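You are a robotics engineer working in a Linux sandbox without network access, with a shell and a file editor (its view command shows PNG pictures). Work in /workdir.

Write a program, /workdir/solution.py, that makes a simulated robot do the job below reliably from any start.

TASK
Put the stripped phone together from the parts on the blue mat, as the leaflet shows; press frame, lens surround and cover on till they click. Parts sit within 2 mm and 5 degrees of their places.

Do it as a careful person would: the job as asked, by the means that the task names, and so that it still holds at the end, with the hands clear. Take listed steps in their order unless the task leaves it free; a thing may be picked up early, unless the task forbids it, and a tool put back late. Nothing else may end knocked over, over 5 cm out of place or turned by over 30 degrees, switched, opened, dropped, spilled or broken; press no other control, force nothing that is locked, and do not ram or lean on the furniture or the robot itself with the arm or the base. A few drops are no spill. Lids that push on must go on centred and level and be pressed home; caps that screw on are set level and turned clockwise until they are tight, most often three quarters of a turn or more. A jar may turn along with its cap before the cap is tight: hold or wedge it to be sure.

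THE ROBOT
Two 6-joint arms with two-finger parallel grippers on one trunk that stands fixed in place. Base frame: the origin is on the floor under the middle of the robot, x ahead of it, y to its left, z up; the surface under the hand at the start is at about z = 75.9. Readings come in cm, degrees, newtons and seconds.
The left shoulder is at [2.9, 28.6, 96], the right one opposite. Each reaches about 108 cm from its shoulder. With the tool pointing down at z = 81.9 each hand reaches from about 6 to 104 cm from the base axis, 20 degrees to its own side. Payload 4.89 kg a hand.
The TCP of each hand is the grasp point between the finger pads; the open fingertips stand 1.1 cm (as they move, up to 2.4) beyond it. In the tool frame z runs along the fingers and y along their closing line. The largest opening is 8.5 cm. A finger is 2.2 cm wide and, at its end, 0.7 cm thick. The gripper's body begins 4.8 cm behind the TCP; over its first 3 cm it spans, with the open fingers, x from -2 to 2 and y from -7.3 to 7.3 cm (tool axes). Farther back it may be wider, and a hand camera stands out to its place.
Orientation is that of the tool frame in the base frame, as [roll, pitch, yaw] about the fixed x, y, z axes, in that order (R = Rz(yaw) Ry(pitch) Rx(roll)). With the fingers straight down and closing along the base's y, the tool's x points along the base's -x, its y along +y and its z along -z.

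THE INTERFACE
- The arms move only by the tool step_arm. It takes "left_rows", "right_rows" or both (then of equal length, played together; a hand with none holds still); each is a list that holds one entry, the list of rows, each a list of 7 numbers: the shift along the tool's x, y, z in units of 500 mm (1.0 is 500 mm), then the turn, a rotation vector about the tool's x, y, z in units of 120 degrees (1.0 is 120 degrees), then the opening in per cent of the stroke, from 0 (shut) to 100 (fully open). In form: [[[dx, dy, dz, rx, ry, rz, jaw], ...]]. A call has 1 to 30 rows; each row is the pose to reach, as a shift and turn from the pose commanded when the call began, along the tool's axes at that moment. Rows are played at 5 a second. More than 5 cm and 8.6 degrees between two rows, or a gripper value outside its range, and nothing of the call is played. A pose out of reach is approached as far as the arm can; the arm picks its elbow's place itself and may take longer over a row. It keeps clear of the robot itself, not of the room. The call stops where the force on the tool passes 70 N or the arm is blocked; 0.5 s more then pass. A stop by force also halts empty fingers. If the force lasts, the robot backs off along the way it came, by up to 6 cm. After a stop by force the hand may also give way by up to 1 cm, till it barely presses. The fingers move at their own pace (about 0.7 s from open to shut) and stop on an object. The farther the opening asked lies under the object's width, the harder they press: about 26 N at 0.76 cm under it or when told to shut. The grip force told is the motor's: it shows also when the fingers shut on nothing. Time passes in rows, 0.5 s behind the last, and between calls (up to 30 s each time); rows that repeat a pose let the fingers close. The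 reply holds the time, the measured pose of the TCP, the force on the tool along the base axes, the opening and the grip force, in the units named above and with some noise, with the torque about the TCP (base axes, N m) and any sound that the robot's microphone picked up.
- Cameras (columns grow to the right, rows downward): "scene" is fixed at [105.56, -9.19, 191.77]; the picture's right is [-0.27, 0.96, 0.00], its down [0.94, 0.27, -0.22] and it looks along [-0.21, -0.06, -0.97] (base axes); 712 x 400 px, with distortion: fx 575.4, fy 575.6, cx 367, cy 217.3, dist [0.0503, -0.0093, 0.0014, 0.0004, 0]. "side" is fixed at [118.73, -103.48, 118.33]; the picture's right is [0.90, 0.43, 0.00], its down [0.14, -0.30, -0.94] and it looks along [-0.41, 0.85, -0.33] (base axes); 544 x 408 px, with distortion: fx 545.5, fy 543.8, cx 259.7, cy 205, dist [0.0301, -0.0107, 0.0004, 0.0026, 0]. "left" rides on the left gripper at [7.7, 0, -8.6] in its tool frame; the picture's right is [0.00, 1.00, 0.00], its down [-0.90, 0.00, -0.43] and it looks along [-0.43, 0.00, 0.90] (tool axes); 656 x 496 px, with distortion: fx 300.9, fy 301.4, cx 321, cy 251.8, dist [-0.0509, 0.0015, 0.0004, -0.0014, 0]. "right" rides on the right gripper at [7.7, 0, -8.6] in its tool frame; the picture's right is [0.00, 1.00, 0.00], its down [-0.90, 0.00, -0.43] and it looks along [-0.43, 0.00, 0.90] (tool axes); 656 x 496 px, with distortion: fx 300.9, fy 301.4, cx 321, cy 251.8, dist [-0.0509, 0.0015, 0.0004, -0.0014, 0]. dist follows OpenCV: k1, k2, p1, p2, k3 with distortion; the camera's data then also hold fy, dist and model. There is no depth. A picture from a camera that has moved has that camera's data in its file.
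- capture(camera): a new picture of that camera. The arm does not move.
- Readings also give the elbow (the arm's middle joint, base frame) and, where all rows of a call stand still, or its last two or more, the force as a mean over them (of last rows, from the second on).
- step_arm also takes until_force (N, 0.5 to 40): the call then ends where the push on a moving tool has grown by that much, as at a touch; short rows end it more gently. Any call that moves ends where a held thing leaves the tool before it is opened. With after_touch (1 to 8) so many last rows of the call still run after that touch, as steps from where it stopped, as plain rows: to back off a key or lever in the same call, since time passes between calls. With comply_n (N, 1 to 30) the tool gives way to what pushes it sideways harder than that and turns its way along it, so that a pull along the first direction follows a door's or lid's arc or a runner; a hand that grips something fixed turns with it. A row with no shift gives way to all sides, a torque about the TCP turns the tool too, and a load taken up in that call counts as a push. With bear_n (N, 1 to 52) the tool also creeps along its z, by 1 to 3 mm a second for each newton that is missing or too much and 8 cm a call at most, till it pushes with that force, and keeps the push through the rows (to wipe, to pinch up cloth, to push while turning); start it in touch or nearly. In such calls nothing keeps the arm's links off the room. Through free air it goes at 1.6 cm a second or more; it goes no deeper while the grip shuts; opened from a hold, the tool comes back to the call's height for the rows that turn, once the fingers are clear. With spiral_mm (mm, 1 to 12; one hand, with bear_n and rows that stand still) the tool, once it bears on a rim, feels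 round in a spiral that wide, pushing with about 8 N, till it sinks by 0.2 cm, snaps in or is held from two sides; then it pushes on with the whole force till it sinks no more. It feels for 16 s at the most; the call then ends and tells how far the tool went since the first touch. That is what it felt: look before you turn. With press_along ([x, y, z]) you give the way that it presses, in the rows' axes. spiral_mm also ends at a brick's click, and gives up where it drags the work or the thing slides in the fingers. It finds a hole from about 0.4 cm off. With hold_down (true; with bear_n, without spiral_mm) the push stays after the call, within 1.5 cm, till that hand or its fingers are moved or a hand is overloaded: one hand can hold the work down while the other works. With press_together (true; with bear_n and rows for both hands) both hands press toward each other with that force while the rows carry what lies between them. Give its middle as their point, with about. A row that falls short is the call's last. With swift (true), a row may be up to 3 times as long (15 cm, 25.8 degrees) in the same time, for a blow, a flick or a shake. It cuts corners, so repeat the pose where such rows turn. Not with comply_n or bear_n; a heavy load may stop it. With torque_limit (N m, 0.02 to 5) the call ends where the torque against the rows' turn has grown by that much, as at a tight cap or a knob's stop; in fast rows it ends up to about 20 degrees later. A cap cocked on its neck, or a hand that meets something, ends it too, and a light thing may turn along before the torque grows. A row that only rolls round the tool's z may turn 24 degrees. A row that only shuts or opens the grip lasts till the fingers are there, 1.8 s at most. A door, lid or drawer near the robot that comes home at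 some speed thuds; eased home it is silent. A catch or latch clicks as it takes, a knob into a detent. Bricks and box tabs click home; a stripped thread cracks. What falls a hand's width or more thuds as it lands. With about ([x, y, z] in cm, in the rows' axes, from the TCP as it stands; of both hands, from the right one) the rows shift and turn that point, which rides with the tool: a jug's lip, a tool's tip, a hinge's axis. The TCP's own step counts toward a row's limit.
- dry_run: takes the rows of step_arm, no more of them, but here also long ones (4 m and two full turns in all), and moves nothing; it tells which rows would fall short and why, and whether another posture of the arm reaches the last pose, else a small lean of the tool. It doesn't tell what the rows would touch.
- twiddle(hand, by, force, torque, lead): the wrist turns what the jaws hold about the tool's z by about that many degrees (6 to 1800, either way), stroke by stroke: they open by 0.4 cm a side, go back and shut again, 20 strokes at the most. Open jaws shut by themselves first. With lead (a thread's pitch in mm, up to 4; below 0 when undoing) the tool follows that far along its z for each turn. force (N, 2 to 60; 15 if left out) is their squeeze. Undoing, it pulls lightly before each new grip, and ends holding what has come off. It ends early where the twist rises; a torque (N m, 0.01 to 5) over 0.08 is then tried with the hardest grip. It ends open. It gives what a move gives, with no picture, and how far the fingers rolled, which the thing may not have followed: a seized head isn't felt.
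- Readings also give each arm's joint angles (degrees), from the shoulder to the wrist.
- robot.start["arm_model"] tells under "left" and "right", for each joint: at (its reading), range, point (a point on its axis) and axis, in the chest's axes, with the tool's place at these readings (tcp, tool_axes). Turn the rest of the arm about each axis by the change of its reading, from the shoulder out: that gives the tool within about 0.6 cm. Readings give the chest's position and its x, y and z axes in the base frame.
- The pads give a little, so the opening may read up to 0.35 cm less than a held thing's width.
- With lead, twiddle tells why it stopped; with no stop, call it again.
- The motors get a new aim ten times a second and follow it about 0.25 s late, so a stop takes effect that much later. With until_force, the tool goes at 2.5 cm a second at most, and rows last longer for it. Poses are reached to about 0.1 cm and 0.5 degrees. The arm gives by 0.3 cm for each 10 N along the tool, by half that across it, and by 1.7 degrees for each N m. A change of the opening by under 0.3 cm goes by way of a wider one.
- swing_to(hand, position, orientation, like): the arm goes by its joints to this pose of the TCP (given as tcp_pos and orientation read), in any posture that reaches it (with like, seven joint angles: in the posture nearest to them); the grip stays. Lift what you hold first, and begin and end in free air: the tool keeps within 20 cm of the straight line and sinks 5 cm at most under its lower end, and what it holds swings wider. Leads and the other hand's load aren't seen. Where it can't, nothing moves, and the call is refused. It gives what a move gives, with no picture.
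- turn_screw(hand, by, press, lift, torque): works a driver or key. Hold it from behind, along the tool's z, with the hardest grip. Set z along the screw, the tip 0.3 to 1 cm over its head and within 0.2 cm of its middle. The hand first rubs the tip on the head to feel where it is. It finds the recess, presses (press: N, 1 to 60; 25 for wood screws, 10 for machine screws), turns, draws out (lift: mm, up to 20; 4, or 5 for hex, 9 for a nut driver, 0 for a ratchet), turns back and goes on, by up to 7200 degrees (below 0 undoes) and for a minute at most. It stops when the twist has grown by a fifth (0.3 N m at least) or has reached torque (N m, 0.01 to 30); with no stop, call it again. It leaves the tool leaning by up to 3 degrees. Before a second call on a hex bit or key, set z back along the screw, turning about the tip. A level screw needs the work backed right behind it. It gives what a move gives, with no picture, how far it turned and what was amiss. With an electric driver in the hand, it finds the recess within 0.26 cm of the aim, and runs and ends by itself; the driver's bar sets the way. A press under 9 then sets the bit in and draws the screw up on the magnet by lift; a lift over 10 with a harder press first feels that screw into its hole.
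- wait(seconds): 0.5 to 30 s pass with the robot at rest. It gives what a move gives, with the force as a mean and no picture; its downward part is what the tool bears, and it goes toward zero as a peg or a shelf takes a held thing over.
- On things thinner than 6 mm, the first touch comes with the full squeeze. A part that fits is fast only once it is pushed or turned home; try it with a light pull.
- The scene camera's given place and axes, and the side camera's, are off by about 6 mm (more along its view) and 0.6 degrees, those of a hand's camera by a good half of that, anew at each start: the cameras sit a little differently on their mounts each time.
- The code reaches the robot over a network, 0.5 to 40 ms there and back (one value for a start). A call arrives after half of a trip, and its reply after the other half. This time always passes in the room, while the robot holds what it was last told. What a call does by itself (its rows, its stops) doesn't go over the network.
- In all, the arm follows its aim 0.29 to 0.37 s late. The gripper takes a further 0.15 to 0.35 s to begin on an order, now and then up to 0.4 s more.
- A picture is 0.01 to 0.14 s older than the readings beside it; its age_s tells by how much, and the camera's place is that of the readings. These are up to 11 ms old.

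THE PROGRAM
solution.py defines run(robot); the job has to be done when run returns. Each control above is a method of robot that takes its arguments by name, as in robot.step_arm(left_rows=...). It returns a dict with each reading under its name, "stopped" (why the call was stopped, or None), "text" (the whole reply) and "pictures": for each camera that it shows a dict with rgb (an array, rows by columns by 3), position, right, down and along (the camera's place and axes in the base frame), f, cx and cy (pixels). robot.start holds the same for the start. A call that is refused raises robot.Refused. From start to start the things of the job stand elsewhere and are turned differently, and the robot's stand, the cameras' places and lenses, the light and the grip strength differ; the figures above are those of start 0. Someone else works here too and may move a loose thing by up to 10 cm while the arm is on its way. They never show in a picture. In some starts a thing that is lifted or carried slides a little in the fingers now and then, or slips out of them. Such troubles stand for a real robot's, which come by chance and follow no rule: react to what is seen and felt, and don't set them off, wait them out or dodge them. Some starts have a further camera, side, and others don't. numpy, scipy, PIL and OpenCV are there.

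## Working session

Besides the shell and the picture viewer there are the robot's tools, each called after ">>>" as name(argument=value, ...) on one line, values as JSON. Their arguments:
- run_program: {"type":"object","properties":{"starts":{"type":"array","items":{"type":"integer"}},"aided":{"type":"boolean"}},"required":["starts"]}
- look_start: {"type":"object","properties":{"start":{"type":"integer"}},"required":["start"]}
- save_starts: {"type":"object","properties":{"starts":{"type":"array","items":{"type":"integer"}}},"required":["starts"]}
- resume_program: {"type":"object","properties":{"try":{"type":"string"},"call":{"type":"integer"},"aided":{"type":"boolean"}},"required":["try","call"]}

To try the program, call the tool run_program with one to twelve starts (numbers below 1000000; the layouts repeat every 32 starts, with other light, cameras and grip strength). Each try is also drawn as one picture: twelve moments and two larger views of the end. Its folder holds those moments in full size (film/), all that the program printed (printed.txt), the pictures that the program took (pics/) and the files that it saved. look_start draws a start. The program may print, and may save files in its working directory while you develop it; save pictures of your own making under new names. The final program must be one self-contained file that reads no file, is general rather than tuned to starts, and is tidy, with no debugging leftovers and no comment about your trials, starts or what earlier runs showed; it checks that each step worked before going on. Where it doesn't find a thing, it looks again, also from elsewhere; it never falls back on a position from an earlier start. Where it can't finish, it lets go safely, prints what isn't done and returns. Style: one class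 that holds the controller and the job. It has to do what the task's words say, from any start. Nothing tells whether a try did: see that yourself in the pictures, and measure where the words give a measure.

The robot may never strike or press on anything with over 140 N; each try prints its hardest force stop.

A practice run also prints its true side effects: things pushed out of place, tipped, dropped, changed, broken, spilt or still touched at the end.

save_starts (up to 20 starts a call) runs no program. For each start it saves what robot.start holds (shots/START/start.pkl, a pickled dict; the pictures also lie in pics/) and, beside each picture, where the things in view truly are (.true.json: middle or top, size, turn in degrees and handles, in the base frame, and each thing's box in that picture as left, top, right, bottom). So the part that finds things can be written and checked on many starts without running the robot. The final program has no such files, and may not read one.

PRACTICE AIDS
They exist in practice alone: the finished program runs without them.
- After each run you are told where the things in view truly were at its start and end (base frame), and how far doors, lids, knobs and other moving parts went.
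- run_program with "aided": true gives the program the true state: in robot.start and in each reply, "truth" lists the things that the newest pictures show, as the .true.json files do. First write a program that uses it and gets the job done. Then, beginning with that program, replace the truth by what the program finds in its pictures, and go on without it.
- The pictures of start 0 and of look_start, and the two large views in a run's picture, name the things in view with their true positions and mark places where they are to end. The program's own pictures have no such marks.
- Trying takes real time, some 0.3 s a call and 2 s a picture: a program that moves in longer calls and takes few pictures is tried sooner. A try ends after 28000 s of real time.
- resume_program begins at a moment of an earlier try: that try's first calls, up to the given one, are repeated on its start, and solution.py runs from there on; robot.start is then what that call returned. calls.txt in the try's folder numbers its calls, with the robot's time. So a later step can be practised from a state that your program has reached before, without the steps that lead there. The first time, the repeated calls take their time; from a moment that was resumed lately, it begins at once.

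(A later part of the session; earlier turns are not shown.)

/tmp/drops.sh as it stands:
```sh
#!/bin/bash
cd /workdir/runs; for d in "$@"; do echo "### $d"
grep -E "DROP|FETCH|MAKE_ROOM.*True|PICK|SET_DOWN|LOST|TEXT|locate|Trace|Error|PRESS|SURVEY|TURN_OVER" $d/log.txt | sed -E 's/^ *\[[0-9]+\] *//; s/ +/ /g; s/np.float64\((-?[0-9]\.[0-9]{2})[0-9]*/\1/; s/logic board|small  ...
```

>>> run_program(starts=[9,11,25,22,3,38,10,4], aided=true)

```text
start 9: the program ran to its end; ended at 424 s after 220 calls; force stops 0; side effects: none; picture: runs/034_start9/film.png
truly, at the start (base frame, cm): logic board middle [90.6, 6.0, 77.5], turned -90.0 degrees; large camera middle [91.3, -1.8, 77.5], turned -90.0 degrees; small camera middle [91.3, -6.8, 77.5], turned -90.0 degrees; socket board middle [85.3, -1.8, 77.5], turned -90.0 degrees; phone loudspeaker middle [85.3, -7.3, 77.5], turned -90.0 degrees; vibration motor middle [78.3, -7.3, 77.5], turned -90.0 degrees; phone battery middle [80.3, 6.5, 77.5], turned -90.0 degrees; inner frame middle [82.8, 31.8, 77.6], turned -90.0 degrees; lens surround middle [78.3, -1.8, 77.5], turned -90.0 degrees; teal phone cover middle [84.6, 43.3, 77.4], turned -90.0 degrees; phone rebuild leaflet middle [76.4, -35.7, 89.2], turned -104.0 degrees; phone chassis middle [82.8, 19.0, 78.2], turned -90.0 degrees; blue repair mat middle [82.8, 19.0, 77.1], turned -90.0 degrees
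truly, at the end (base frame, cm): logic board middle [90.6, 6.0, 77.5], turned -90.0 degrees; large camera middle [91.3, -1.8, 77.5], turned -90.0 degrees; small camera middle [91.3, -6.8, 77.5], turned -90.0 degrees; socket board middle [85.3, -1.8, 77.5], turned -90.0 degrees; phone loudspeaker middle [85.3, -7.3, 77.5], turned -90.0 degrees; vibration motor middle [78.3, -7.3, 77.5], turned -90.0 degrees; phone battery middle [80.3, 6.5, 77.5], turned -90.0 degrees; inner frame middle [82.8, 18.9, 78.4], turned -90.0 degrees; lens surround middle [88.5, 20.9, 78.8], turned -90.0 degrees; teal phone cover middle [84.6, 43.3, 77.4], turned -90.0 degrees; phone chassis middle [82.8, 18.9, 78.2], turned -90.0 degrees; blue repair mat middle [82.8, 19.0, 77.1], turned -90.0 degrees; phone rebuild leaflet middle [76.4, -35.7, 89.2], turned -104.0 degrees; screw tray middle [102.5, 35.0, 76.6], turned -86.0 degrees; solder reel middle [107.2, 25.0, 77.1], turned -90.0 degrees; jar lid middle [102.0, 52.5, 82.1], turned -90.0 degrees
truly, parts that move: glue remover switch slides from 0 (shut) to 6 (open) mm: 0 at the start, 0 to 0 on the way, 0 at the end; screwdriver swivel turns from 0 (shut) to 360 (open) degrees: 0 at the start, 0 to 0 on the way, 0 at the end; glue remover rod turns from 0 (shut) to 360 (open) degrees: 0 at the start, 0 to 0 on the way, 0 at the end
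calls 220 clock 423.6 catches 2 real 408s

start 11: the program ran to its end; ended at 453 s after 245 calls; force stops 0; side effects: none; picture: runs/034_start11/film.png
truly, at the start (base frame, cm): logic board middle [85.6, -4.0, 77.5], turned -90.0 degrees; large camera middle [86.3, -11.8, 77.5], turned -90.0 degrees; small camera middle [86.3, -16.8, 77.5], turned -90.0 degrees; socket board middle [80.3, -11.8, 77.5], turned -90.0 degrees; phone loudspeaker middle [80.3, -17.3, 77.5], turned -90.0 degrees; vibration motor middle [73.3, -17.3, 77.5], turned -90.0 degrees; phone battery middle [75.3, -3.5, 77.5], turned -90.0 degrees; inner frame middle [77.8, 21.8, 77.6], turned -90.0 degrees; lens surround middle [73.3, -11.8, 77.5], turned -90.0 degrees; teal phone cover middle [79.6, 33.3, 77.4], turned -90.0 degrees; phone rebuild leaflet middle [69.8, -51.0, 89.2], turned -105.0 degrees; phone chassis middle [77.8, 9.0, 78.2], turned -90.0 degrees; blue repair mat middle [77.8, 9.0, 77.1], turned -90.0 degrees
truly, at the end (base frame, cm): logic board middle [85.6, -4.0, 77.5], turned -90.0 degrees; large camera middle [86.3, -11.8, 77.5], turned -90.0 degrees; small camera middle [86.3, -16.8, 77.5], turned -90.0 degrees; socket board middle [80.3, -11.8, 77.5], turned -90.0 degrees; phone loudspeaker middle [80.3, -17.3, 77.5], turned -90.0 degrees; vibration motor middle [73.3, -17.3, 77.5], turned -90.0 degrees; phone battery middle [75.3, -3.5, 77.5], turned -90.0 degrees; inner frame middle [77.8, 9.0, 78.4], turned -90.0 degrees; lens surround middle [83.5, 11.0, 78.8], turned -90.0 degrees; teal phone cover middle [79.6, 33.3, 77.4], turned -90.0 degrees; phone chassis middle [77.8, 9.0, 78.2], turned -90.0 degrees; blue repair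 mat middle [77.8, 9.0, 77.1], turned -90.0 degrees; phone rebuild leaflet middle [69.8, -51.0, 89.2], turned -105.0 degrees; screw tray middle [97.5, 25.0, 76.6], turned -86.0 degrees; solder reel middle [102.2, 15.0, 77.1], turned -90.0 degrees; jar lid middle [97.0, 42.5, 82.1], turned -90.0 degrees
truly, parts that move: glue remover switch slides from 0 (shut) to 6 (open) mm: 0 at the start, 0 to 0 on the way, 0 at the end; screwdriver swivel turns from 0 (shut) to 360 (open) degrees: 0 at the start, 0 to 0 on the way, 0 at the end; glue remover rod turns from 0 (shut) to 360 (open) degrees: 0 at the start, 0 to 0 on the way, 0 at the end
calls 245 clock 453.1 catches 2 real 421s

start 25: the program ran to its end; ended at 820 s after 425 calls; force stops 0; side effects: none; picture: runs/034_start25/film.png
truly, at the start (base frame, cm): logic board middle [90.6, -9.0, 77.5], turned -90.0 degrees; large camera middle [91.3, -16.8, 77.5], turned -90.0 degrees; small camera middle [91.3, -21.8, 77.5], turned -90.0 degrees; socket board middle [85.3, -16.8, 77.5], turned -90.0 degrees; phone loudspeaker middle [85.3, -22.3, 77.5], turned -90.0 degrees; vibration motor middle [78.3, -22.3, 77.5], turned -90.0 degrees; phone battery middle [80.3, -8.5, 77.5], turned -90.0 degrees; inner frame middle [82.8, 16.8, 77.6], turned -90.0 degrees; lens surround middle [78.3, -16.8, 77.5], turned -90.0 degrees; teal phone cover middle [84.6, 28.3, 77.4], turned -90.0 degrees; phone rebuild leaflet middle [75.8, -52.2, 89.2], turned -100.0 degrees; phone chassis middle [82.8, 4.0, 78.2], turned -90.0 degrees; blue repair mat middle [82.8, 4.0, 77.1], turned -90.0 degrees
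truly, at the end (base frame, cm): logic board middle [90.7, -9.0, 77.5], turned -90.0 degrees; large camera middle [91.4, -16.8, 77.5], turned -90.0 degrees; small camera middle [91.4, -21.8, 77.5], turned -90.0 degrees; socket board middle [85.5, -16.8, 77.5], turned -90.0 degrees; phone loudspeaker middle [85.5, -22.2, 77.5], turned -90.0 degrees; vibration motor middle [78.5, -22.3, 77.5], turned -90.0 degrees; phone battery middle [80.5, -8.5, 77.5], turned -90.0 degrees; inner frame middle [87.9, 13.5, 77.2], turned -86.0 degrees; lens surround middle [90.6, 9.8, 77.6], turned -119.0 degrees; teal phone cover middle [84.7, 28.3, 77.4], turned -90.0 degrees; phone chassis middle [83.0, 4.0, 78.2], turned -90.0 degrees; blue repair mat middle [82.9, 4.0, 77.1], turned -90.0 degrees; screw tray middle [102.5, 20.0, 76.6], turned -86.0 degrees; solder reel middle [107.2, 10.0, 77.1], turned -90.0 degrees; tip sponge middle [112.5, 10.0, 76.6]; jar lid middle [102.0, 37.5, 82.1], turned -90.0 degrees
truly, parts that move: glue remover switch slides from 0 (shut) to 6 (open) mm: 0 at the start, 0 to 0 on the way, 0 at the end; screwdriver swivel turns from 0 (shut) to 360 (open) degrees: 0 at the start, 0 to 0 on the way, 0 at the end; glue remover rod turns from 0 (shut) to 360 (open) degrees: 0 at the start, 0 to 0 on the way, 0 at the end
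Traceback (most recent call last):
  File "solution.py", line 1391, in run
    if CFG.get('exp'): exec(open(CFG['exp']).read(), globals() | {'J': J})
                       ~~~~^^^^^^^^^^^^^^^^^^^^^^^^^^^^^^^^^^^^^^^^^^^^^^^
  File "<string>", line 30, in <module>
  File "solution.py", line 1365, in install
    return super().install(part)
           ~~~~~~~~~~~~~~~^^^^^^
  File "solution.py", line 1192, in install
    if not self.measure(part) and self.follow_phone():
           ~~~~~~~~~~~~^^^^^^
  File "<string>", line 12, in counted
RuntimeError: too many rounds

calls 425 clock 819.9 catches 0 real 757s

start 22: the program ran to its end; ended at 464 s after 237 calls; force stops 0; side effects: none; picture: runs/034_start22/film.png
truly, at the start (base frame, cm): logic board middle [90.6, -4.0, 77.5], turned -90.0 degrees; large camera middle [91.3, -11.8, 77.5], turned -90.0 degrees; small camera middle [91.3, -16.8, 77.5], turned -90.0 degrees; socket board middle [85.3, -11.8, 77.5], turned -90.0 degrees; phone loudspeaker middle [85.3, -17.3, 77.5], turned -90.0 degrees; vibration motor middle [78.3, -17.3, 77.5], turned -90.0 degrees; phone battery middle [80.3, -3.5, 77.5], turned -90.0 degrees; inner frame middle [82.8, 21.8, 77.6], turned -90.0 degrees; lens surround middle [78.3, -11.8, 77.5], turned -90.0 degrees; teal phone cover middle [84.6, 33.3, 77.4], turned -90.0 degrees; phone rebuild leaflet middle [74.6, -48.8, 89.2], turned -105.0 degrees; phone chassis middle [82.8, 9.0, 78.2], turned -90.0 degrees; blue repair mat middle [82.8, 9.0, 77.1], turned -90.0 degrees
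truly, at the end (base frame, cm): logic board middle [90.6, -4.0, 77.5], turned -90.0 degrees; large camera middle [91.3, -11.8, 77.5], turned -90.0 degrees; small camera middle [91.3, -16.8, 77.5], turned -90.0 degrees; socket board middle [85.3, -11.8, 77.5], turned -90.0 degrees; phone loudspeaker middle [76.2, 11.3, 78.3], turned -90.0 degrees; vibration motor middle [78.3, -17.3, 77.5], turned -90.0 degrees; phone battery middle [80.3, -3.5, 77.5], turned -90.0 degrees; inner frame middle [82.8, 21.8, 77.6], turned -90.0 degrees; lens surround middle [78.3, -11.8, 77.5], turned -90.0 degrees; teal phone cover middle [84.6, 33.3, 77.4], turned -90.0 degrees; phone chassis middle [82.8, 9.0, 78.2], turned -90.0 degrees; blue repair mat middle [82.8, 9.0, 77.1], turned -90.0 degrees; phone rebuild leaflet middle [74.6, -48.8, 89.2], turned -105.0 degrees; screw tray middle [102.5, 25.0, 76.6], turned -86.0 degrees; solder reel middle [107.2, 15.0, 77.1], turned -90.0 degrees; jar lid middle [102.0, 42.5, 82.1], turned -90.0 degrees
truly, parts that move: glue remover switch slides from 0 (shut) to 6 (open) mm: 0 at the start, 0 to 0 on the way, 0 at the end; screwdriver swivel turns from 0 (shut) to 360 (open) degrees: 0 at the start, 0 to 0 on the way, 0 at the end; glue remover rod turns from 0 (shut) to 360 (open) degrees: 0 at the start, 0 to 0 on the way, 0 at the end
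calls 237 clock 464.4 catches 0 real 443s

start 3: the program ran to its end; ended at 454 s after 209 calls; force stops 0; side effects: none; picture: runs/034_start3/film.png
truly, at the start (base frame, cm): logic board middle [80.6, -4.0, 77.5], turned -90.0 degrees; large camera middle [81.3, -11.8, 77.5], turned -90.0 degrees; small camera middle [81.3, -16.8, 77.5], turned -90.0 degrees; socket board middle [75.3, -11.8, 77.5], turned -90.0 degrees; phone loudspeaker middle [75.3, -17.3, 77.5], turned -90.0 degrees; vibration motor middle [68.3, -17.3, 77.5], turned -90.0 degrees; phone battery middle [70.3, -3.5, 77.5], turned -90.0 degrees; inner frame middle [72.8, 21.8, 77.6], turned -90.0 degrees; lens surround middle [68.3, -11.8, 77.5], turned -90.0 degrees; teal phone cover middle [74.6, 33.3, 77.4], turned -90.0 degrees; phone rebuild leaflet middle [64.7, -46.8, 89.2], turned -103.0 degrees; phone chassis middle [72.8, 9.0, 78.2], turned -90.0 degrees; glue remover switch middle [87.8, -26.7, 78.7], slid to 0.0 (shut 0.0, open 0.6); blue repair mat middle [72.8, 9.0, 77.1], turned -90.0 degrees; electric glue remover middle [88.3, -27.2, 77.2], turned -38.0 degrees; opened phone middle [91.1, -40.2, 76.6], turned -9.0 degrees
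truly, at the end (base frame, cm): logic board middle [80.6, -4.0, 77.5], turned -90.0 degrees; large camera middle [81.3, -11.8, 77.5], turned -90.0 degrees; small camera middle [81.3, -16.8, 77.5], turned -90.0 degrees; socket board middle [75.3, -11.8, 77.5], turned -90.0 degrees; phone loudspeaker middle [66.3, 11.3, 78.3], turned -90.0 degrees; vibration motor middle [68.3, -17.3, 77.5], turned -90.0 degrees; phone battery middle [70.5, -3.6, 77.5], turned -91.0 degrees; inner frame middle [72.8, 21.8, 77.6], turned -90.0 degrees; lens surround middle [68.3, -11.8, 77.5], turned -90.0 degrees; teal phone cover middle [74.6, 33.3, 77.4], turned -90.0 degrees; phone chassis middle [72.8, 9.0, 78.2], turned -90.0 degrees; phone rebuild leaflet middle [64.7, -46.8, 89.2], turned -103.0 degrees; blue repair mat middle [72.8, 9.0, 77.1], turned -90.0 degrees; electric glue remover middle [88.3, -27.2, 77.2], turned -38.0 degrees; opened phone middle [91.1, -40.2, 76.6], turned -9.0 degrees; glue remover rod middle [94.4, -31.9, 77.3], turned to 0.0 degrees (shut 0.0, open 360.0)
truly, parts that move: glue remover switch slides from 0 (shut) to 6 (open) mm: 0 at the start, 0 to 0 on the way, 0 at the end; screwdriver swivel turns from 0 (shut) to 360 (open) degrees: 0 at the start, 0 to 0 on the way, 0 at the end; glue remover rod turns from 0 (shut) to 360 (open) degrees: 0 at the start, 0 to 0 on the way, 0 at the end
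calls 209 clock 454.3 catches 0 real 446s

start 38: the program ran to its end; ended at 698 s after 319 calls; force stops 0; side effects: none; picture: runs/034_start38/film.png
truly, at the start (base frame, cm): logic board middle [85.6, 6.0, 77.5], turned -90.0 degrees; large camera middle [86.3, -1.8, 77.5], turned -90.0 degrees; small camera middle [86.3, -6.8, 77.5], turned -90.0 degrees; socket board middle [80.3, -1.8, 77.5], turned -90.0 degrees; phone loudspeaker middle [80.3, -7.3, 77.5], turned -90.0 degrees; vibration motor middle [73.3, -7.3, 77.5], turned -90.0 degrees; phone battery middle [75.3, 6.5, 77.5], turned -90.0 degrees; inner frame middle [77.8, 31.8, 77.6], turned -90.0 degrees; lens surround middle [73.3, -1.8, 77.5], turned -90.0 degrees; teal phone cover middle [79.6, 43.3, 77.4], turned -90.0 degrees; phone rebuild leaflet middle [69.2, -36.1, 89.2], turned -104.0 degrees; glue remover switch middle [92.8, -16.7, 78.7], slid to 0.0 (shut 0.0, open 0.6); phone chassis middle [77.8, 19.0, 78.2], turned -90.0 degrees; electric glue remover middle [93.3, -17.2, 77.2], turned -38.0 degrees; blue repair mat middle [77.8, 19.0, 77.1], turned -90.0 degrees; opened phone middle [96.1, -30.2, 76.6], turned -9.0 degrees
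truly, at the end (base frame, cm): logic board middle [85.6, 6.0, 77.5], turned -90.0 degrees; large camera middle [86.3, -1.8, 77.5], turned -90.0 degrees; small camera middle [86.3, -6.8, 77.5], turned -90.0 degrees; socket board middle [71.3, 18.6, 78.3], turned -89.0 degrees; phone loudspeaker middle [80.3, -7.3, 77.5], turned -90.0 degrees; vibration motor middle [73.3, -7.3, 77.5], turned -90.0 degrees; phone battery middle [75.3, 6.5, 77.5], turned -90.0 degrees; inner frame middle [77.8, 31.8, 77.6], turned -90.0 degrees; lens surround middle [73.3, -1.8, 77.5], turned -90.0 degrees; teal phone cover middle [79.6, 43.3, 77.4], turned -90.0 degrees; phone rebuild leaflet middle [69.2, -36.1, 89.2], turned -104.0 degrees; phone chassis middle [77.8, 19.0, 78.2], turned -90.0 degrees; blue repair mat middle [77.8, 19.0, 77.1], turned -90.0 degrees; screw tray middle [97.5, 35.0, 76.6], turned -86.0 degrees; glue remover switch middle [92.8, -16.7, 78.7], slid to 0.0 (shut 0.0, open 0.6); electric glue remover middle [93.3, -17.2, 77.2], turned -38.0 degrees
truly, parts that move: glue remover switch slides from 0 (shut) to 6 (open) mm: 0 at the start, 0 to 0 on the way, 0 at the end; screwdriver swivel turns from 0 (shut) to 360 (open) degrees: 0 at the start, 0 to 0 on the way, 0 at the end
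The socket board slipped out of the fingers; looking for it.
calls 319 clock 698.4 catches 0 real 682s

start 10: the program ran to its end; ended at 352 s after 179 calls; force stops 0; side effects: none; picture: runs/034_start10/film.png
truly, at the start (base frame, cm): logic board middle [90.6, -4.0, 77.5], turned -90.0 degrees; large camera middle [91.3, -11.8, 77.5], turned -90.0 degrees; small camera middle [91.3, -16.8, 77.5], turned -90.0 degrees; socket board middle [85.3, -11.8, 77.5], turned -90.0 degrees; phone loudspeaker middle [85.3, -17.3, 77.5], turned -90.0 degrees; vibration motor middle [78.3, -17.3, 77.5], turned -90.0 degrees; phone battery middle [80.3, -3.5, 77.5], turned -90.0 degrees; inner frame middle [82.8, 21.8, 77.6], turned -90.0 degrees; lens surround middle [78.3, -11.8, 77.5], turned -90.0 degrees; teal phone cover middle [84.6, 33.3, 77.4], turned -90.0 degrees; phone chassis middle [82.8, 9.0, 78.2], turned -90.0 degrees; blue repair mat middle [82.8, 9.0, 77.1], turned -90.0 degrees; phone rebuild leaflet middle [75.1, -49.1, 89.2], turned -103.0 degrees
truly, at the end (base frame, cm): logic board middle [90.6, -4.0, 77.5], turned -90.0 degrees; large camera middle [91.3, -11.8, 77.5], turned -90.0 degrees; small camera middle [91.3, -16.8, 77.5], turned -90.0 degrees; socket board middle [76.2, 8.6, 78.3], turned -89.0 degrees; phone loudspeaker middle [85.3, -17.3, 77.5], turned -90.0 degrees; vibration motor middle [78.3, -17.3, 77.5], turned -90.0 degrees; phone battery middle [80.3, -3.5, 77.5], turned -90.0 degrees; inner frame middle [82.8, 21.8, 77.6], turned -90.0 degrees; lens surround middle [78.3, -11.8, 77.5], turned -90.0 degrees; teal phone cover middle [84.6, 33.3, 77.4], turned -90.0 degrees; phone chassis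 middle [82.8, 9.0, 78.2], turned -90.0 degrees; blue repair mat middle [82.8, 9.0, 77.1], turned -90.0 degrees; screw tray middle [102.5, 25.0, 76.6], turned -86.0 degrees; solder reel middle [107.2, 15.0, 77.1], turned -90.0 degrees; phone rebuild leaflet middle [75.1, -49.1, 89.2], turned -103.0 degrees; jar lid middle [102.0, 42.5, 82.1], turned -90.0 degrees
truly, parts that move: glue remover switch slides from 0 (shut) to 6 (open) mm: 0 at the start, 0 to 0 on the way, 0 at the end; screwdriver swivel turns from 0 (shut) to 360 (open) degrees: 0 at the start, 0 to 0 on the way, 0 at the end; glue remover rod turns from 0 (shut) to 360 (open) degrees: 0 at the start, 0 to 0 on the way, 0 at the end
calls 179 clock 352.1 catches 0 real 364s

start 4: the program ran to its end; ended at 505 s after 278 calls; force stops 0; side effects: none; picture: runs/034_start4/film.png
truly, at the start (base frame, cm): logic board middle [80.6, -4.0, 77.5], turned -90.0 degrees; large camera middle [81.3, -11.8, 77.5], turned -90.0 degrees; small camera middle [81.3, -16.8, 77.5], turned -90.0 degrees; socket board middle [75.3, -11.8, 77.5], turned -90.0 degrees; phone loudspeaker middle [75.3, -17.3, 77.5], turned -90.0 degrees; vibration motor middle [68.3, -17.3, 77.5], turned -90.0 degrees; phone battery middle [70.3, -3.5, 77.5], turned -90.0 degrees; inner frame middle [72.8, 21.8, 77.6], turned -90.0 degrees; lens surround middle [68.3, -11.8, 77.5], turned -90.0 degrees; teal phone cover middle [74.6, 33.3, 77.4], turned -90.0 degrees; phone chassis middle [72.8, 9.0, 78.2], turned -90.0 degrees; blue repair mat middle [72.8, 9.0, 77.1], turned -90.0 degrees; phone rebuild leaflet middle [65.0, -49.6, 89.2], turned -104.0 degrees; screw tray middle [92.5, 25.0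, 76.6], turned -86.0 degrees; jar lid middle [92.0, 42.5, 82.1], turned -90.0 degrees; solder reel middle [97.2, 15.0, 77.1], turned -90.0 degrees
truly, at the end (base frame, cm): logic board middle [78.6, 9.0, 78.3], turned -89.0 degrees; large camera middle [79.4, 11.0, 78.4], turned -89.0 degrees; small camera middle [77.7, 11.0, 78.4], turned -90.0 degrees; socket board middle [75.3, -11.8, 77.5], turned -90.0 degrees; phone loudspeaker middle [75.3, -17.3, 77.5], turned -90.0 degrees; vibration motor middle [68.3, -17.3, 77.5], turned -90.0 degrees; phone battery middle [70.3, -3.5, 77.5], turned -90.0 degrees; inner frame middle [72.8, 21.8, 77.6], turned -90.0 degrees; lens surround middle [68.3, -11.8, 77.5], turned -90.0 degrees; teal phone cover middle [74.6, 33.3, 77.4], turned -90.0 degrees; phone chassis middle [72.8, 9.0, 78.2], turned -90.0 degrees; blue repair mat middle [72.8, 9.0, 77.1], turned -90.0 degrees; phone rebuild leaflet middle [65.0, -49.6, 89.2], turned -104.0 degrees; screw tray middle [92.5, 25.0, 76.6], turned -86.0 degrees; solder reel middle [97.2, 15.0, 77.1], turned -90.0 degrees; jar lid middle [92.0, 42.5, 82.1], turned -90.0 degrees
truly, parts that move: glue remover switch slides from 0 (shut) to 6 (open) mm: 0 at the start, 0 to 0 on the way, 0 at the end; screwdriver swivel turns from 0 (shut) to 360 (open) degrees: 0 at the start, 0 to 0 on the way, 0 at the end; glue remover rod turns from 0 (shut) to 360 (open) degrees: 0 at the start, 0 to 0 on the way, 0 at the end
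calls 278 clock 505.4 catches 0 real 486s
```

```bash
cd /workdir; cp dev/job_v7.py solution.py; /tmp/drops.sh 034_start{9,11,25,22,3,38,10,4} | cut -c1-420
```

```text
### 034_start9
survey (0.0,12.8,-0.8 r-0,-0,-0) P snap PRESS  -> (-0.02), True) OK True (-4.6,-20.7,-0.8 r0,-0,0) P  
  DROP 3.2,-4.4: (3.1,-7.1,-1.6 r4,-179,0) P TURN (-0.4,-7.1,-1.6 r-0,0,-8) P  
  DROP 2.8,-5.1: (2.7,-4.8,-0.5 r54,1,-0) P D (1.5,9.9,-1.6 r-0,0,0) P  
  DROP 3.3,-4.1: (3.2,-4.9,-0.7 r54,0,0) P D (1.5,9.9,-1.6 r-0,0,0) P snap PRESS  -> (-0.01), True) OK True 

### 034_start11
survey (-0.0,12.7,-0.8 r-0,0,-0) P snap PRESS  -> (-0.03), True) OK True (-4.4,-20.8,-0.8 r0,-0,0) P  
  DROP 3,-4.8: (2.9,-4.9,-0.6 r53,0,-0) P D (1.4,10.0,-1.6 r0,0,0) P  
  DROP 3.4,-3.9: (3.2,-5.0,-0.6 r52,0,-0) P D (1.4,10.0,-1.6 r0,-0,0) P  
  DROP 2.5,-5.5: (2.3,-5.1,-0.8 r45,0,-0) P D (1.3,10.0,-1.6 r0,0,-0) P snap PRESS  -> (-0.00), True) OK True 

### 034_start25
survey (0.0,12.8,-0.8 r-0,0,0) P snap PRESS  -> (0.00), True) OK True (-4.5,-20.7,-0.8 r0,0,0) P D (-9.4,-18.9,-1.6 r0,0,-0) P  
  DROP 3.4,-4.0: (3.3,-4.7,-0.4 r68,-1,0) pop P D <None left hand out of reach, approached > none none survey (-6.5,-8.4,-1.6 r0,-0,5) P  
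  DROP 2.7,-5.2: <None left hand out of reach, approached > (2.5,-5.6,0.3 r0,-0,1) P PRESS  -> (-0.22), np.False_) <None left hand out of reach, approached > (5.7,1.5,-0.0 r-12,7,-2) PRESS  -> (-0.32), np.False_) <None left hand out of reach, approached > (5.6,2.6,-0.6 r-15,3,-24) p-FAIL <None left hand out of reach, approached > (5.7,2.5,-0.6 r-27,-9,-22) <left> p-FAIL <None left hand out of reach, approached > (5.6

### 034_start22
survey (2.5,-26.2,-0.8 r0,-0,-0) P D (-10.1,-10.0,-1.6 r0,0,-0) P  
  DROP -5,-4.0: (-5.2,-4.9,-0.8 r63,2,3) P D (-9.9,-10.0,-1.6 r0,0,3) P  
  DROP -4.6,-5.2: (-4.7,-5.0,-1.8 r0,179,0) P TURN (-0.0,-7.1,-1.6 r2,-179,-0) P TURN (0.2,-6.6,-1.6 r0,0,12) P  
  DROP -4.6,-4.7: (-4.4,-6.5,-1.6 r21,-178,-0) P TURN (-1.5,-7.3,-1.6 r-0,0,-65) P PRESS  -> (0.00), True) OK True 

### 034_start3
survey (2.5,-26.2,-0.8 r0,0,-0) P  
  DROP -4.3,-5.4: (-4.3,-7.1,-1.6 r4,-179,-0) P TURN (-0.2,-6.4,-1.6 r0,0,-4) P  
  DROP -4.9,-4.1: (-5.0,-4.8,-0.6 r72,-1,-1) P D (-9.5,-10.0,-1.6 r0,0,-1) P  
  DROP -4.5,-5.05: (-4.4,-4.9,-1.8 r3,169,-10) p-FAIL TURN (-4.4,-4.8,-1.6 r-1,-179,0) p-FAIL TURN (-4.5,-4.8,-1.4 r2,179,0) p-FAIL TURN (-4.4,-4.8,-1.6 r-3,-179,-0) p-FAIL TURN (-4.5,-5.0,-0.8 r54,0,0) P PRESS  -> (-0.00), True) OK True 

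### 034_start38
survey (2.4,-20.8,-0.8 r0,-0,-0) P <left> LOST  
  DROP -4.8,-4.8: (-4.9,-4.7,-0.3 r60,0,2) P D (-9.9,-9.8,-1.6 r0,-0,2) P  
  DROP -4.9,-4.5: (-5.0,-6.6,-1.6 r-11,-179,0) P TURN none (0.2,-4.8,-1.2 r129,-124,0) p-FAIL TURN none none survey none (-0.1,-4.7,-1.4 r-8,179,0) P TURN (-0.3,-4.7,-1.2 r-126,124,25) P TURN D (-2.0,-7.4,-1.6 r-4,-179,-0) P TURN (-0.2,-6.9,-1.6 r0,-0,-5) P  
  DROP -4.5,-5.3: (-4.6,-5.0,-1.6 r-7,179,0) p-FAIL TURN (-4.6,-5.0,-1.6 r-7,179,0) P TURN D (-10.0,-9.8,-1.6 r-0,-0,4) P PRESS  -> (-0.03), True) OK True 

### 034_start10
survey (2.4,-20.8,-0.8 r0,0,-0) P D (-10.0,-10.0,-1.6 r-0,-0,-0) P  
  DROP -7.5,-4.9: (-7.7,-4.8,-0.5 r52,-1,-3) P D (-10.1,-9.9,-1.6 r-0,0,-5) P  
  DROP -7.5,-4.5: (-7.2,-6.5,-1.6 r15,-179,-0) P TURN (0.0,-6.9,-1.6 r0,-0,6) P PRESS  -> (0.00), True) OK True 

### 034_start4
survey (7.8,-12.9,-0.8 r0,0,0) P PRESS  -> (0.03), True) OK True (8.5,-25.7,-0.8 r-0,-0,-0) P D (4.4,-9.0,-1.6 r0,0,-0) P PRESS  -> (0.00), True) OK True (8.5,-20.7,-0.8 r-0,0,0) P D (4.5,-9.0,-1.6 r0,0,-0) P  
  DROP 7,-4.8: (6.8,-5.8,-1.6 r-0,-179,-0) P TURN (-0.0,-5.5,-1.6 r-0,0,2) P  
  DROP 5.4,-4.8: (5.2,-6.4,-1.6 r22,178,-0) P TURN (-0.1,-5.7,-1.6 r-0,0,2) P PRESS  -> (0.26), np.False_) PRESS  -> (0.00), True) OK True 
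```

```bash
cd /workdir; n=$(grep -n "DROP" runs/034_start25/log.txt | head -1 | cut -d: -f1); tail -n +$n runs/034_start25/log.txt | grep -v -E "refine|search|VETO" | cut -c1-210 | head -50
```

```text
[109] DROP lens surround 3.4 -4.0 0 1.015058247646948
[110] grip 3.21 -> 3.17 g=0.1 F=[-0.13, 0.01, 0.12] tips=1.063
[113]    TRUTH lens surround ([86.2, -0.9, 77.7], -90.0, 68, [76.5, 79.0])
[113] fitw inner frame v113 share=0.94 [-0.041 -0.03  -0.07   0.    -0.    -0.065] moved [-0.023  0.008 -0.     0.    -0.     0.022]
[119]  accept 0.57 [ 3.377 -4.754 -0.48  68.906 -1.224  0.614]
[119] locate lens surround -> [ 3.377 -4.754 -0.48  68.906 -1.224  0.614] [86.229 -0.77  77.643]
[119]  grasp (array([ -0.91 ,   0.923,   0.681, -61.986,  -0.   ,  -0.   ]), 1.56, 2.16)
[126]  feel(2.5) True x5 tips=0.101 at [ 2.415 -5.027] [0.26, -0.51, 2.35] catches 1
  [127] TEXT None heard: pop
[127]  grip -0.35 -> 0.49 g=20.8 F=[-0.69, 4.32, 6.78] tips=0.351
[129]     TRUTH inner frame ([82.6, 1.4, 82.2], -88.0, 61, [78.6, 85.8])
[129]     TRUTH lens surround ([86.1, -1.2, 78.2], -90.0, 68, [76.9, 79.5])
[129]     TRUTH phone chassis ([82.8, 3.9, 78.2], -90.0, 0, [77.9, 78.4])
[129]  fit lens surround v129 n=1 share=0.41 [ 3.298 -4.491  0.433 68.888 -1.166  0.674] moved [-0.017  0.078 -0.001  0.    -0.018 -0.004]
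[129]  fit lens surround v129 n=1 share=0.66 [ 1.672 -5.137  2.734 68.885 -1.598  0.224] moved [-1.592  2.024  1.445 -0.008 -0.592 -0.123]
[129]  hold [-0.692 -0.157 -0.546 61.977 -0.467 -0.431]
[129] PICK lens surround -> True
[129] PUT_IN  -> False
[129]  FREE_SPOT  -> [ 1.645 -5.13  -1.068  0.     0.     0.23 ]
[130]  feel(2.5) True x0 tips=0.324 at [ 2.356 -4.609] [-2.05, -0.3, 28.92] catches 0
[131]  grip 1.01 -> 0.92 g=0.2 F=[0.18, -0.83, 2.79] tips=0.498
[132] SET_DOWN  -> None
[135]    TRUTH logic board ([90.7, -8.9, 77.5], -90.0, 0, [77.3, 77.6])
[135]    TRUTH large camera ([91.4, -16.7, 77.5], -90.0, 0, [77.3, 77.7])
[135]    TRUTH small camera ([91.4, -21.7, 77.5], -90.0, 0, [77.3, 77.7])
[135]    TRUTH socket board ([85.4, -16.7, 77.5], -90.0, 0, [77.3, 77.7])
[135]    TRUTH phone loudspeaker ([85.4, -22.2, 77.5], -90.0, 0, [77.3, 77.7])
[135]    TRUTH vibration motor ([78.5, -22.2, 77.5], -90.0, 0, [77.3, 77.7])
[135]    TRUTH phone battery ([80.4, -8.4, 77.5], -90.0, 0, [77.3, 77.7])
[135]    TRUTH inner frame ([84.8, 5.8, 78.6], -88.0, 7, [77.5, 79.8])
[135]    TRUTH lens surround ([86.2, -2.2, 76.7], -89.0, 0, [76.5, 77.0])
[135]    TRUTH teal phone cover ([84.7, 28.3, 77.4], -90.0, 0, [77.3, 77.4])
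[135]    TRUTH phone chassis ([83.0, 4.1, 78.2], -90.0, 0, [77.9, 78.4])
[135]    TRUTH blue repair mat ([82.9, 4.0, 77.1], -90.0, 0, [75.9, 78.3])
[135] fitw inner frame v135 share=0.48 [-0.026 -0.27  -0.07   0.    -0.    -0.017] moved [ 0.015 -0.24   0.    -0.    -0.     0.048]
[137]  fitw inner frame v137 share=0.68 [ 2.12   1.832 -0.07   0.    -0.     1.948] moved [-0.095 -0.137 -0.    -0.     0.     1.965]
[137]  fit inner frame v137 n=1 share=0.66 [ 2.115  1.832 -0.07   0.    -0.     1.945] moved [-0.005  0.    -0.    -0.     0.    -0.003]
[137] FOLLOW_PHONE  -> True
  [138] TEXT None left hand out of reach, approached as far as the arm can: row 6 (row 6: joint 3 at its end (1 is at the shoulder); short by 1.0 cm and 0.0 degrees)
[139] fitw inner frame v139 share=0.60 [-0.154 -0.515 -0.07   0.    -0.     1.152] moved [-0.127 -0.245  0.    -0.    -0.     1.168]
[141]  fitw inner frame v141 share=0.76 [-0.062 -0.375 -0.07   0.    -0.     0.338] moved [ 0.094 -0.142  0.    -0.     0.    -0.813]
[141]  fit inner frame v141 n=1 share=0.75 [-0.063 -0.374 -0.07   0.    -0.     0.331] moved [-0.     0.001  0.    -0.     0.    -0.008]
[141] FOLLOW_PHONE  -> False
[145]     TRUTH lens surround ([78.7, -2.6, 76.7], -83.0, 0, [76.5, 77.0])
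[147] locate lens surround -> None None
[153] locate lens surround -> None None
[159] SURVEY  -> None
[165]  accept 0.65 [-6.559 -8.44  -1.62   0.    -0.     5.519]
[165]  fit lens surround v165 n=3 share=0.89 [-6.551 -8.454 -1.617  0.164  0.048  5.681] moved [ 0.007 -0.015  0.003  0.166  0.04   0.162]
[165]  accept 0.77 [-6.549 -8.45  -1.62   0.    -0.     5.577]
```

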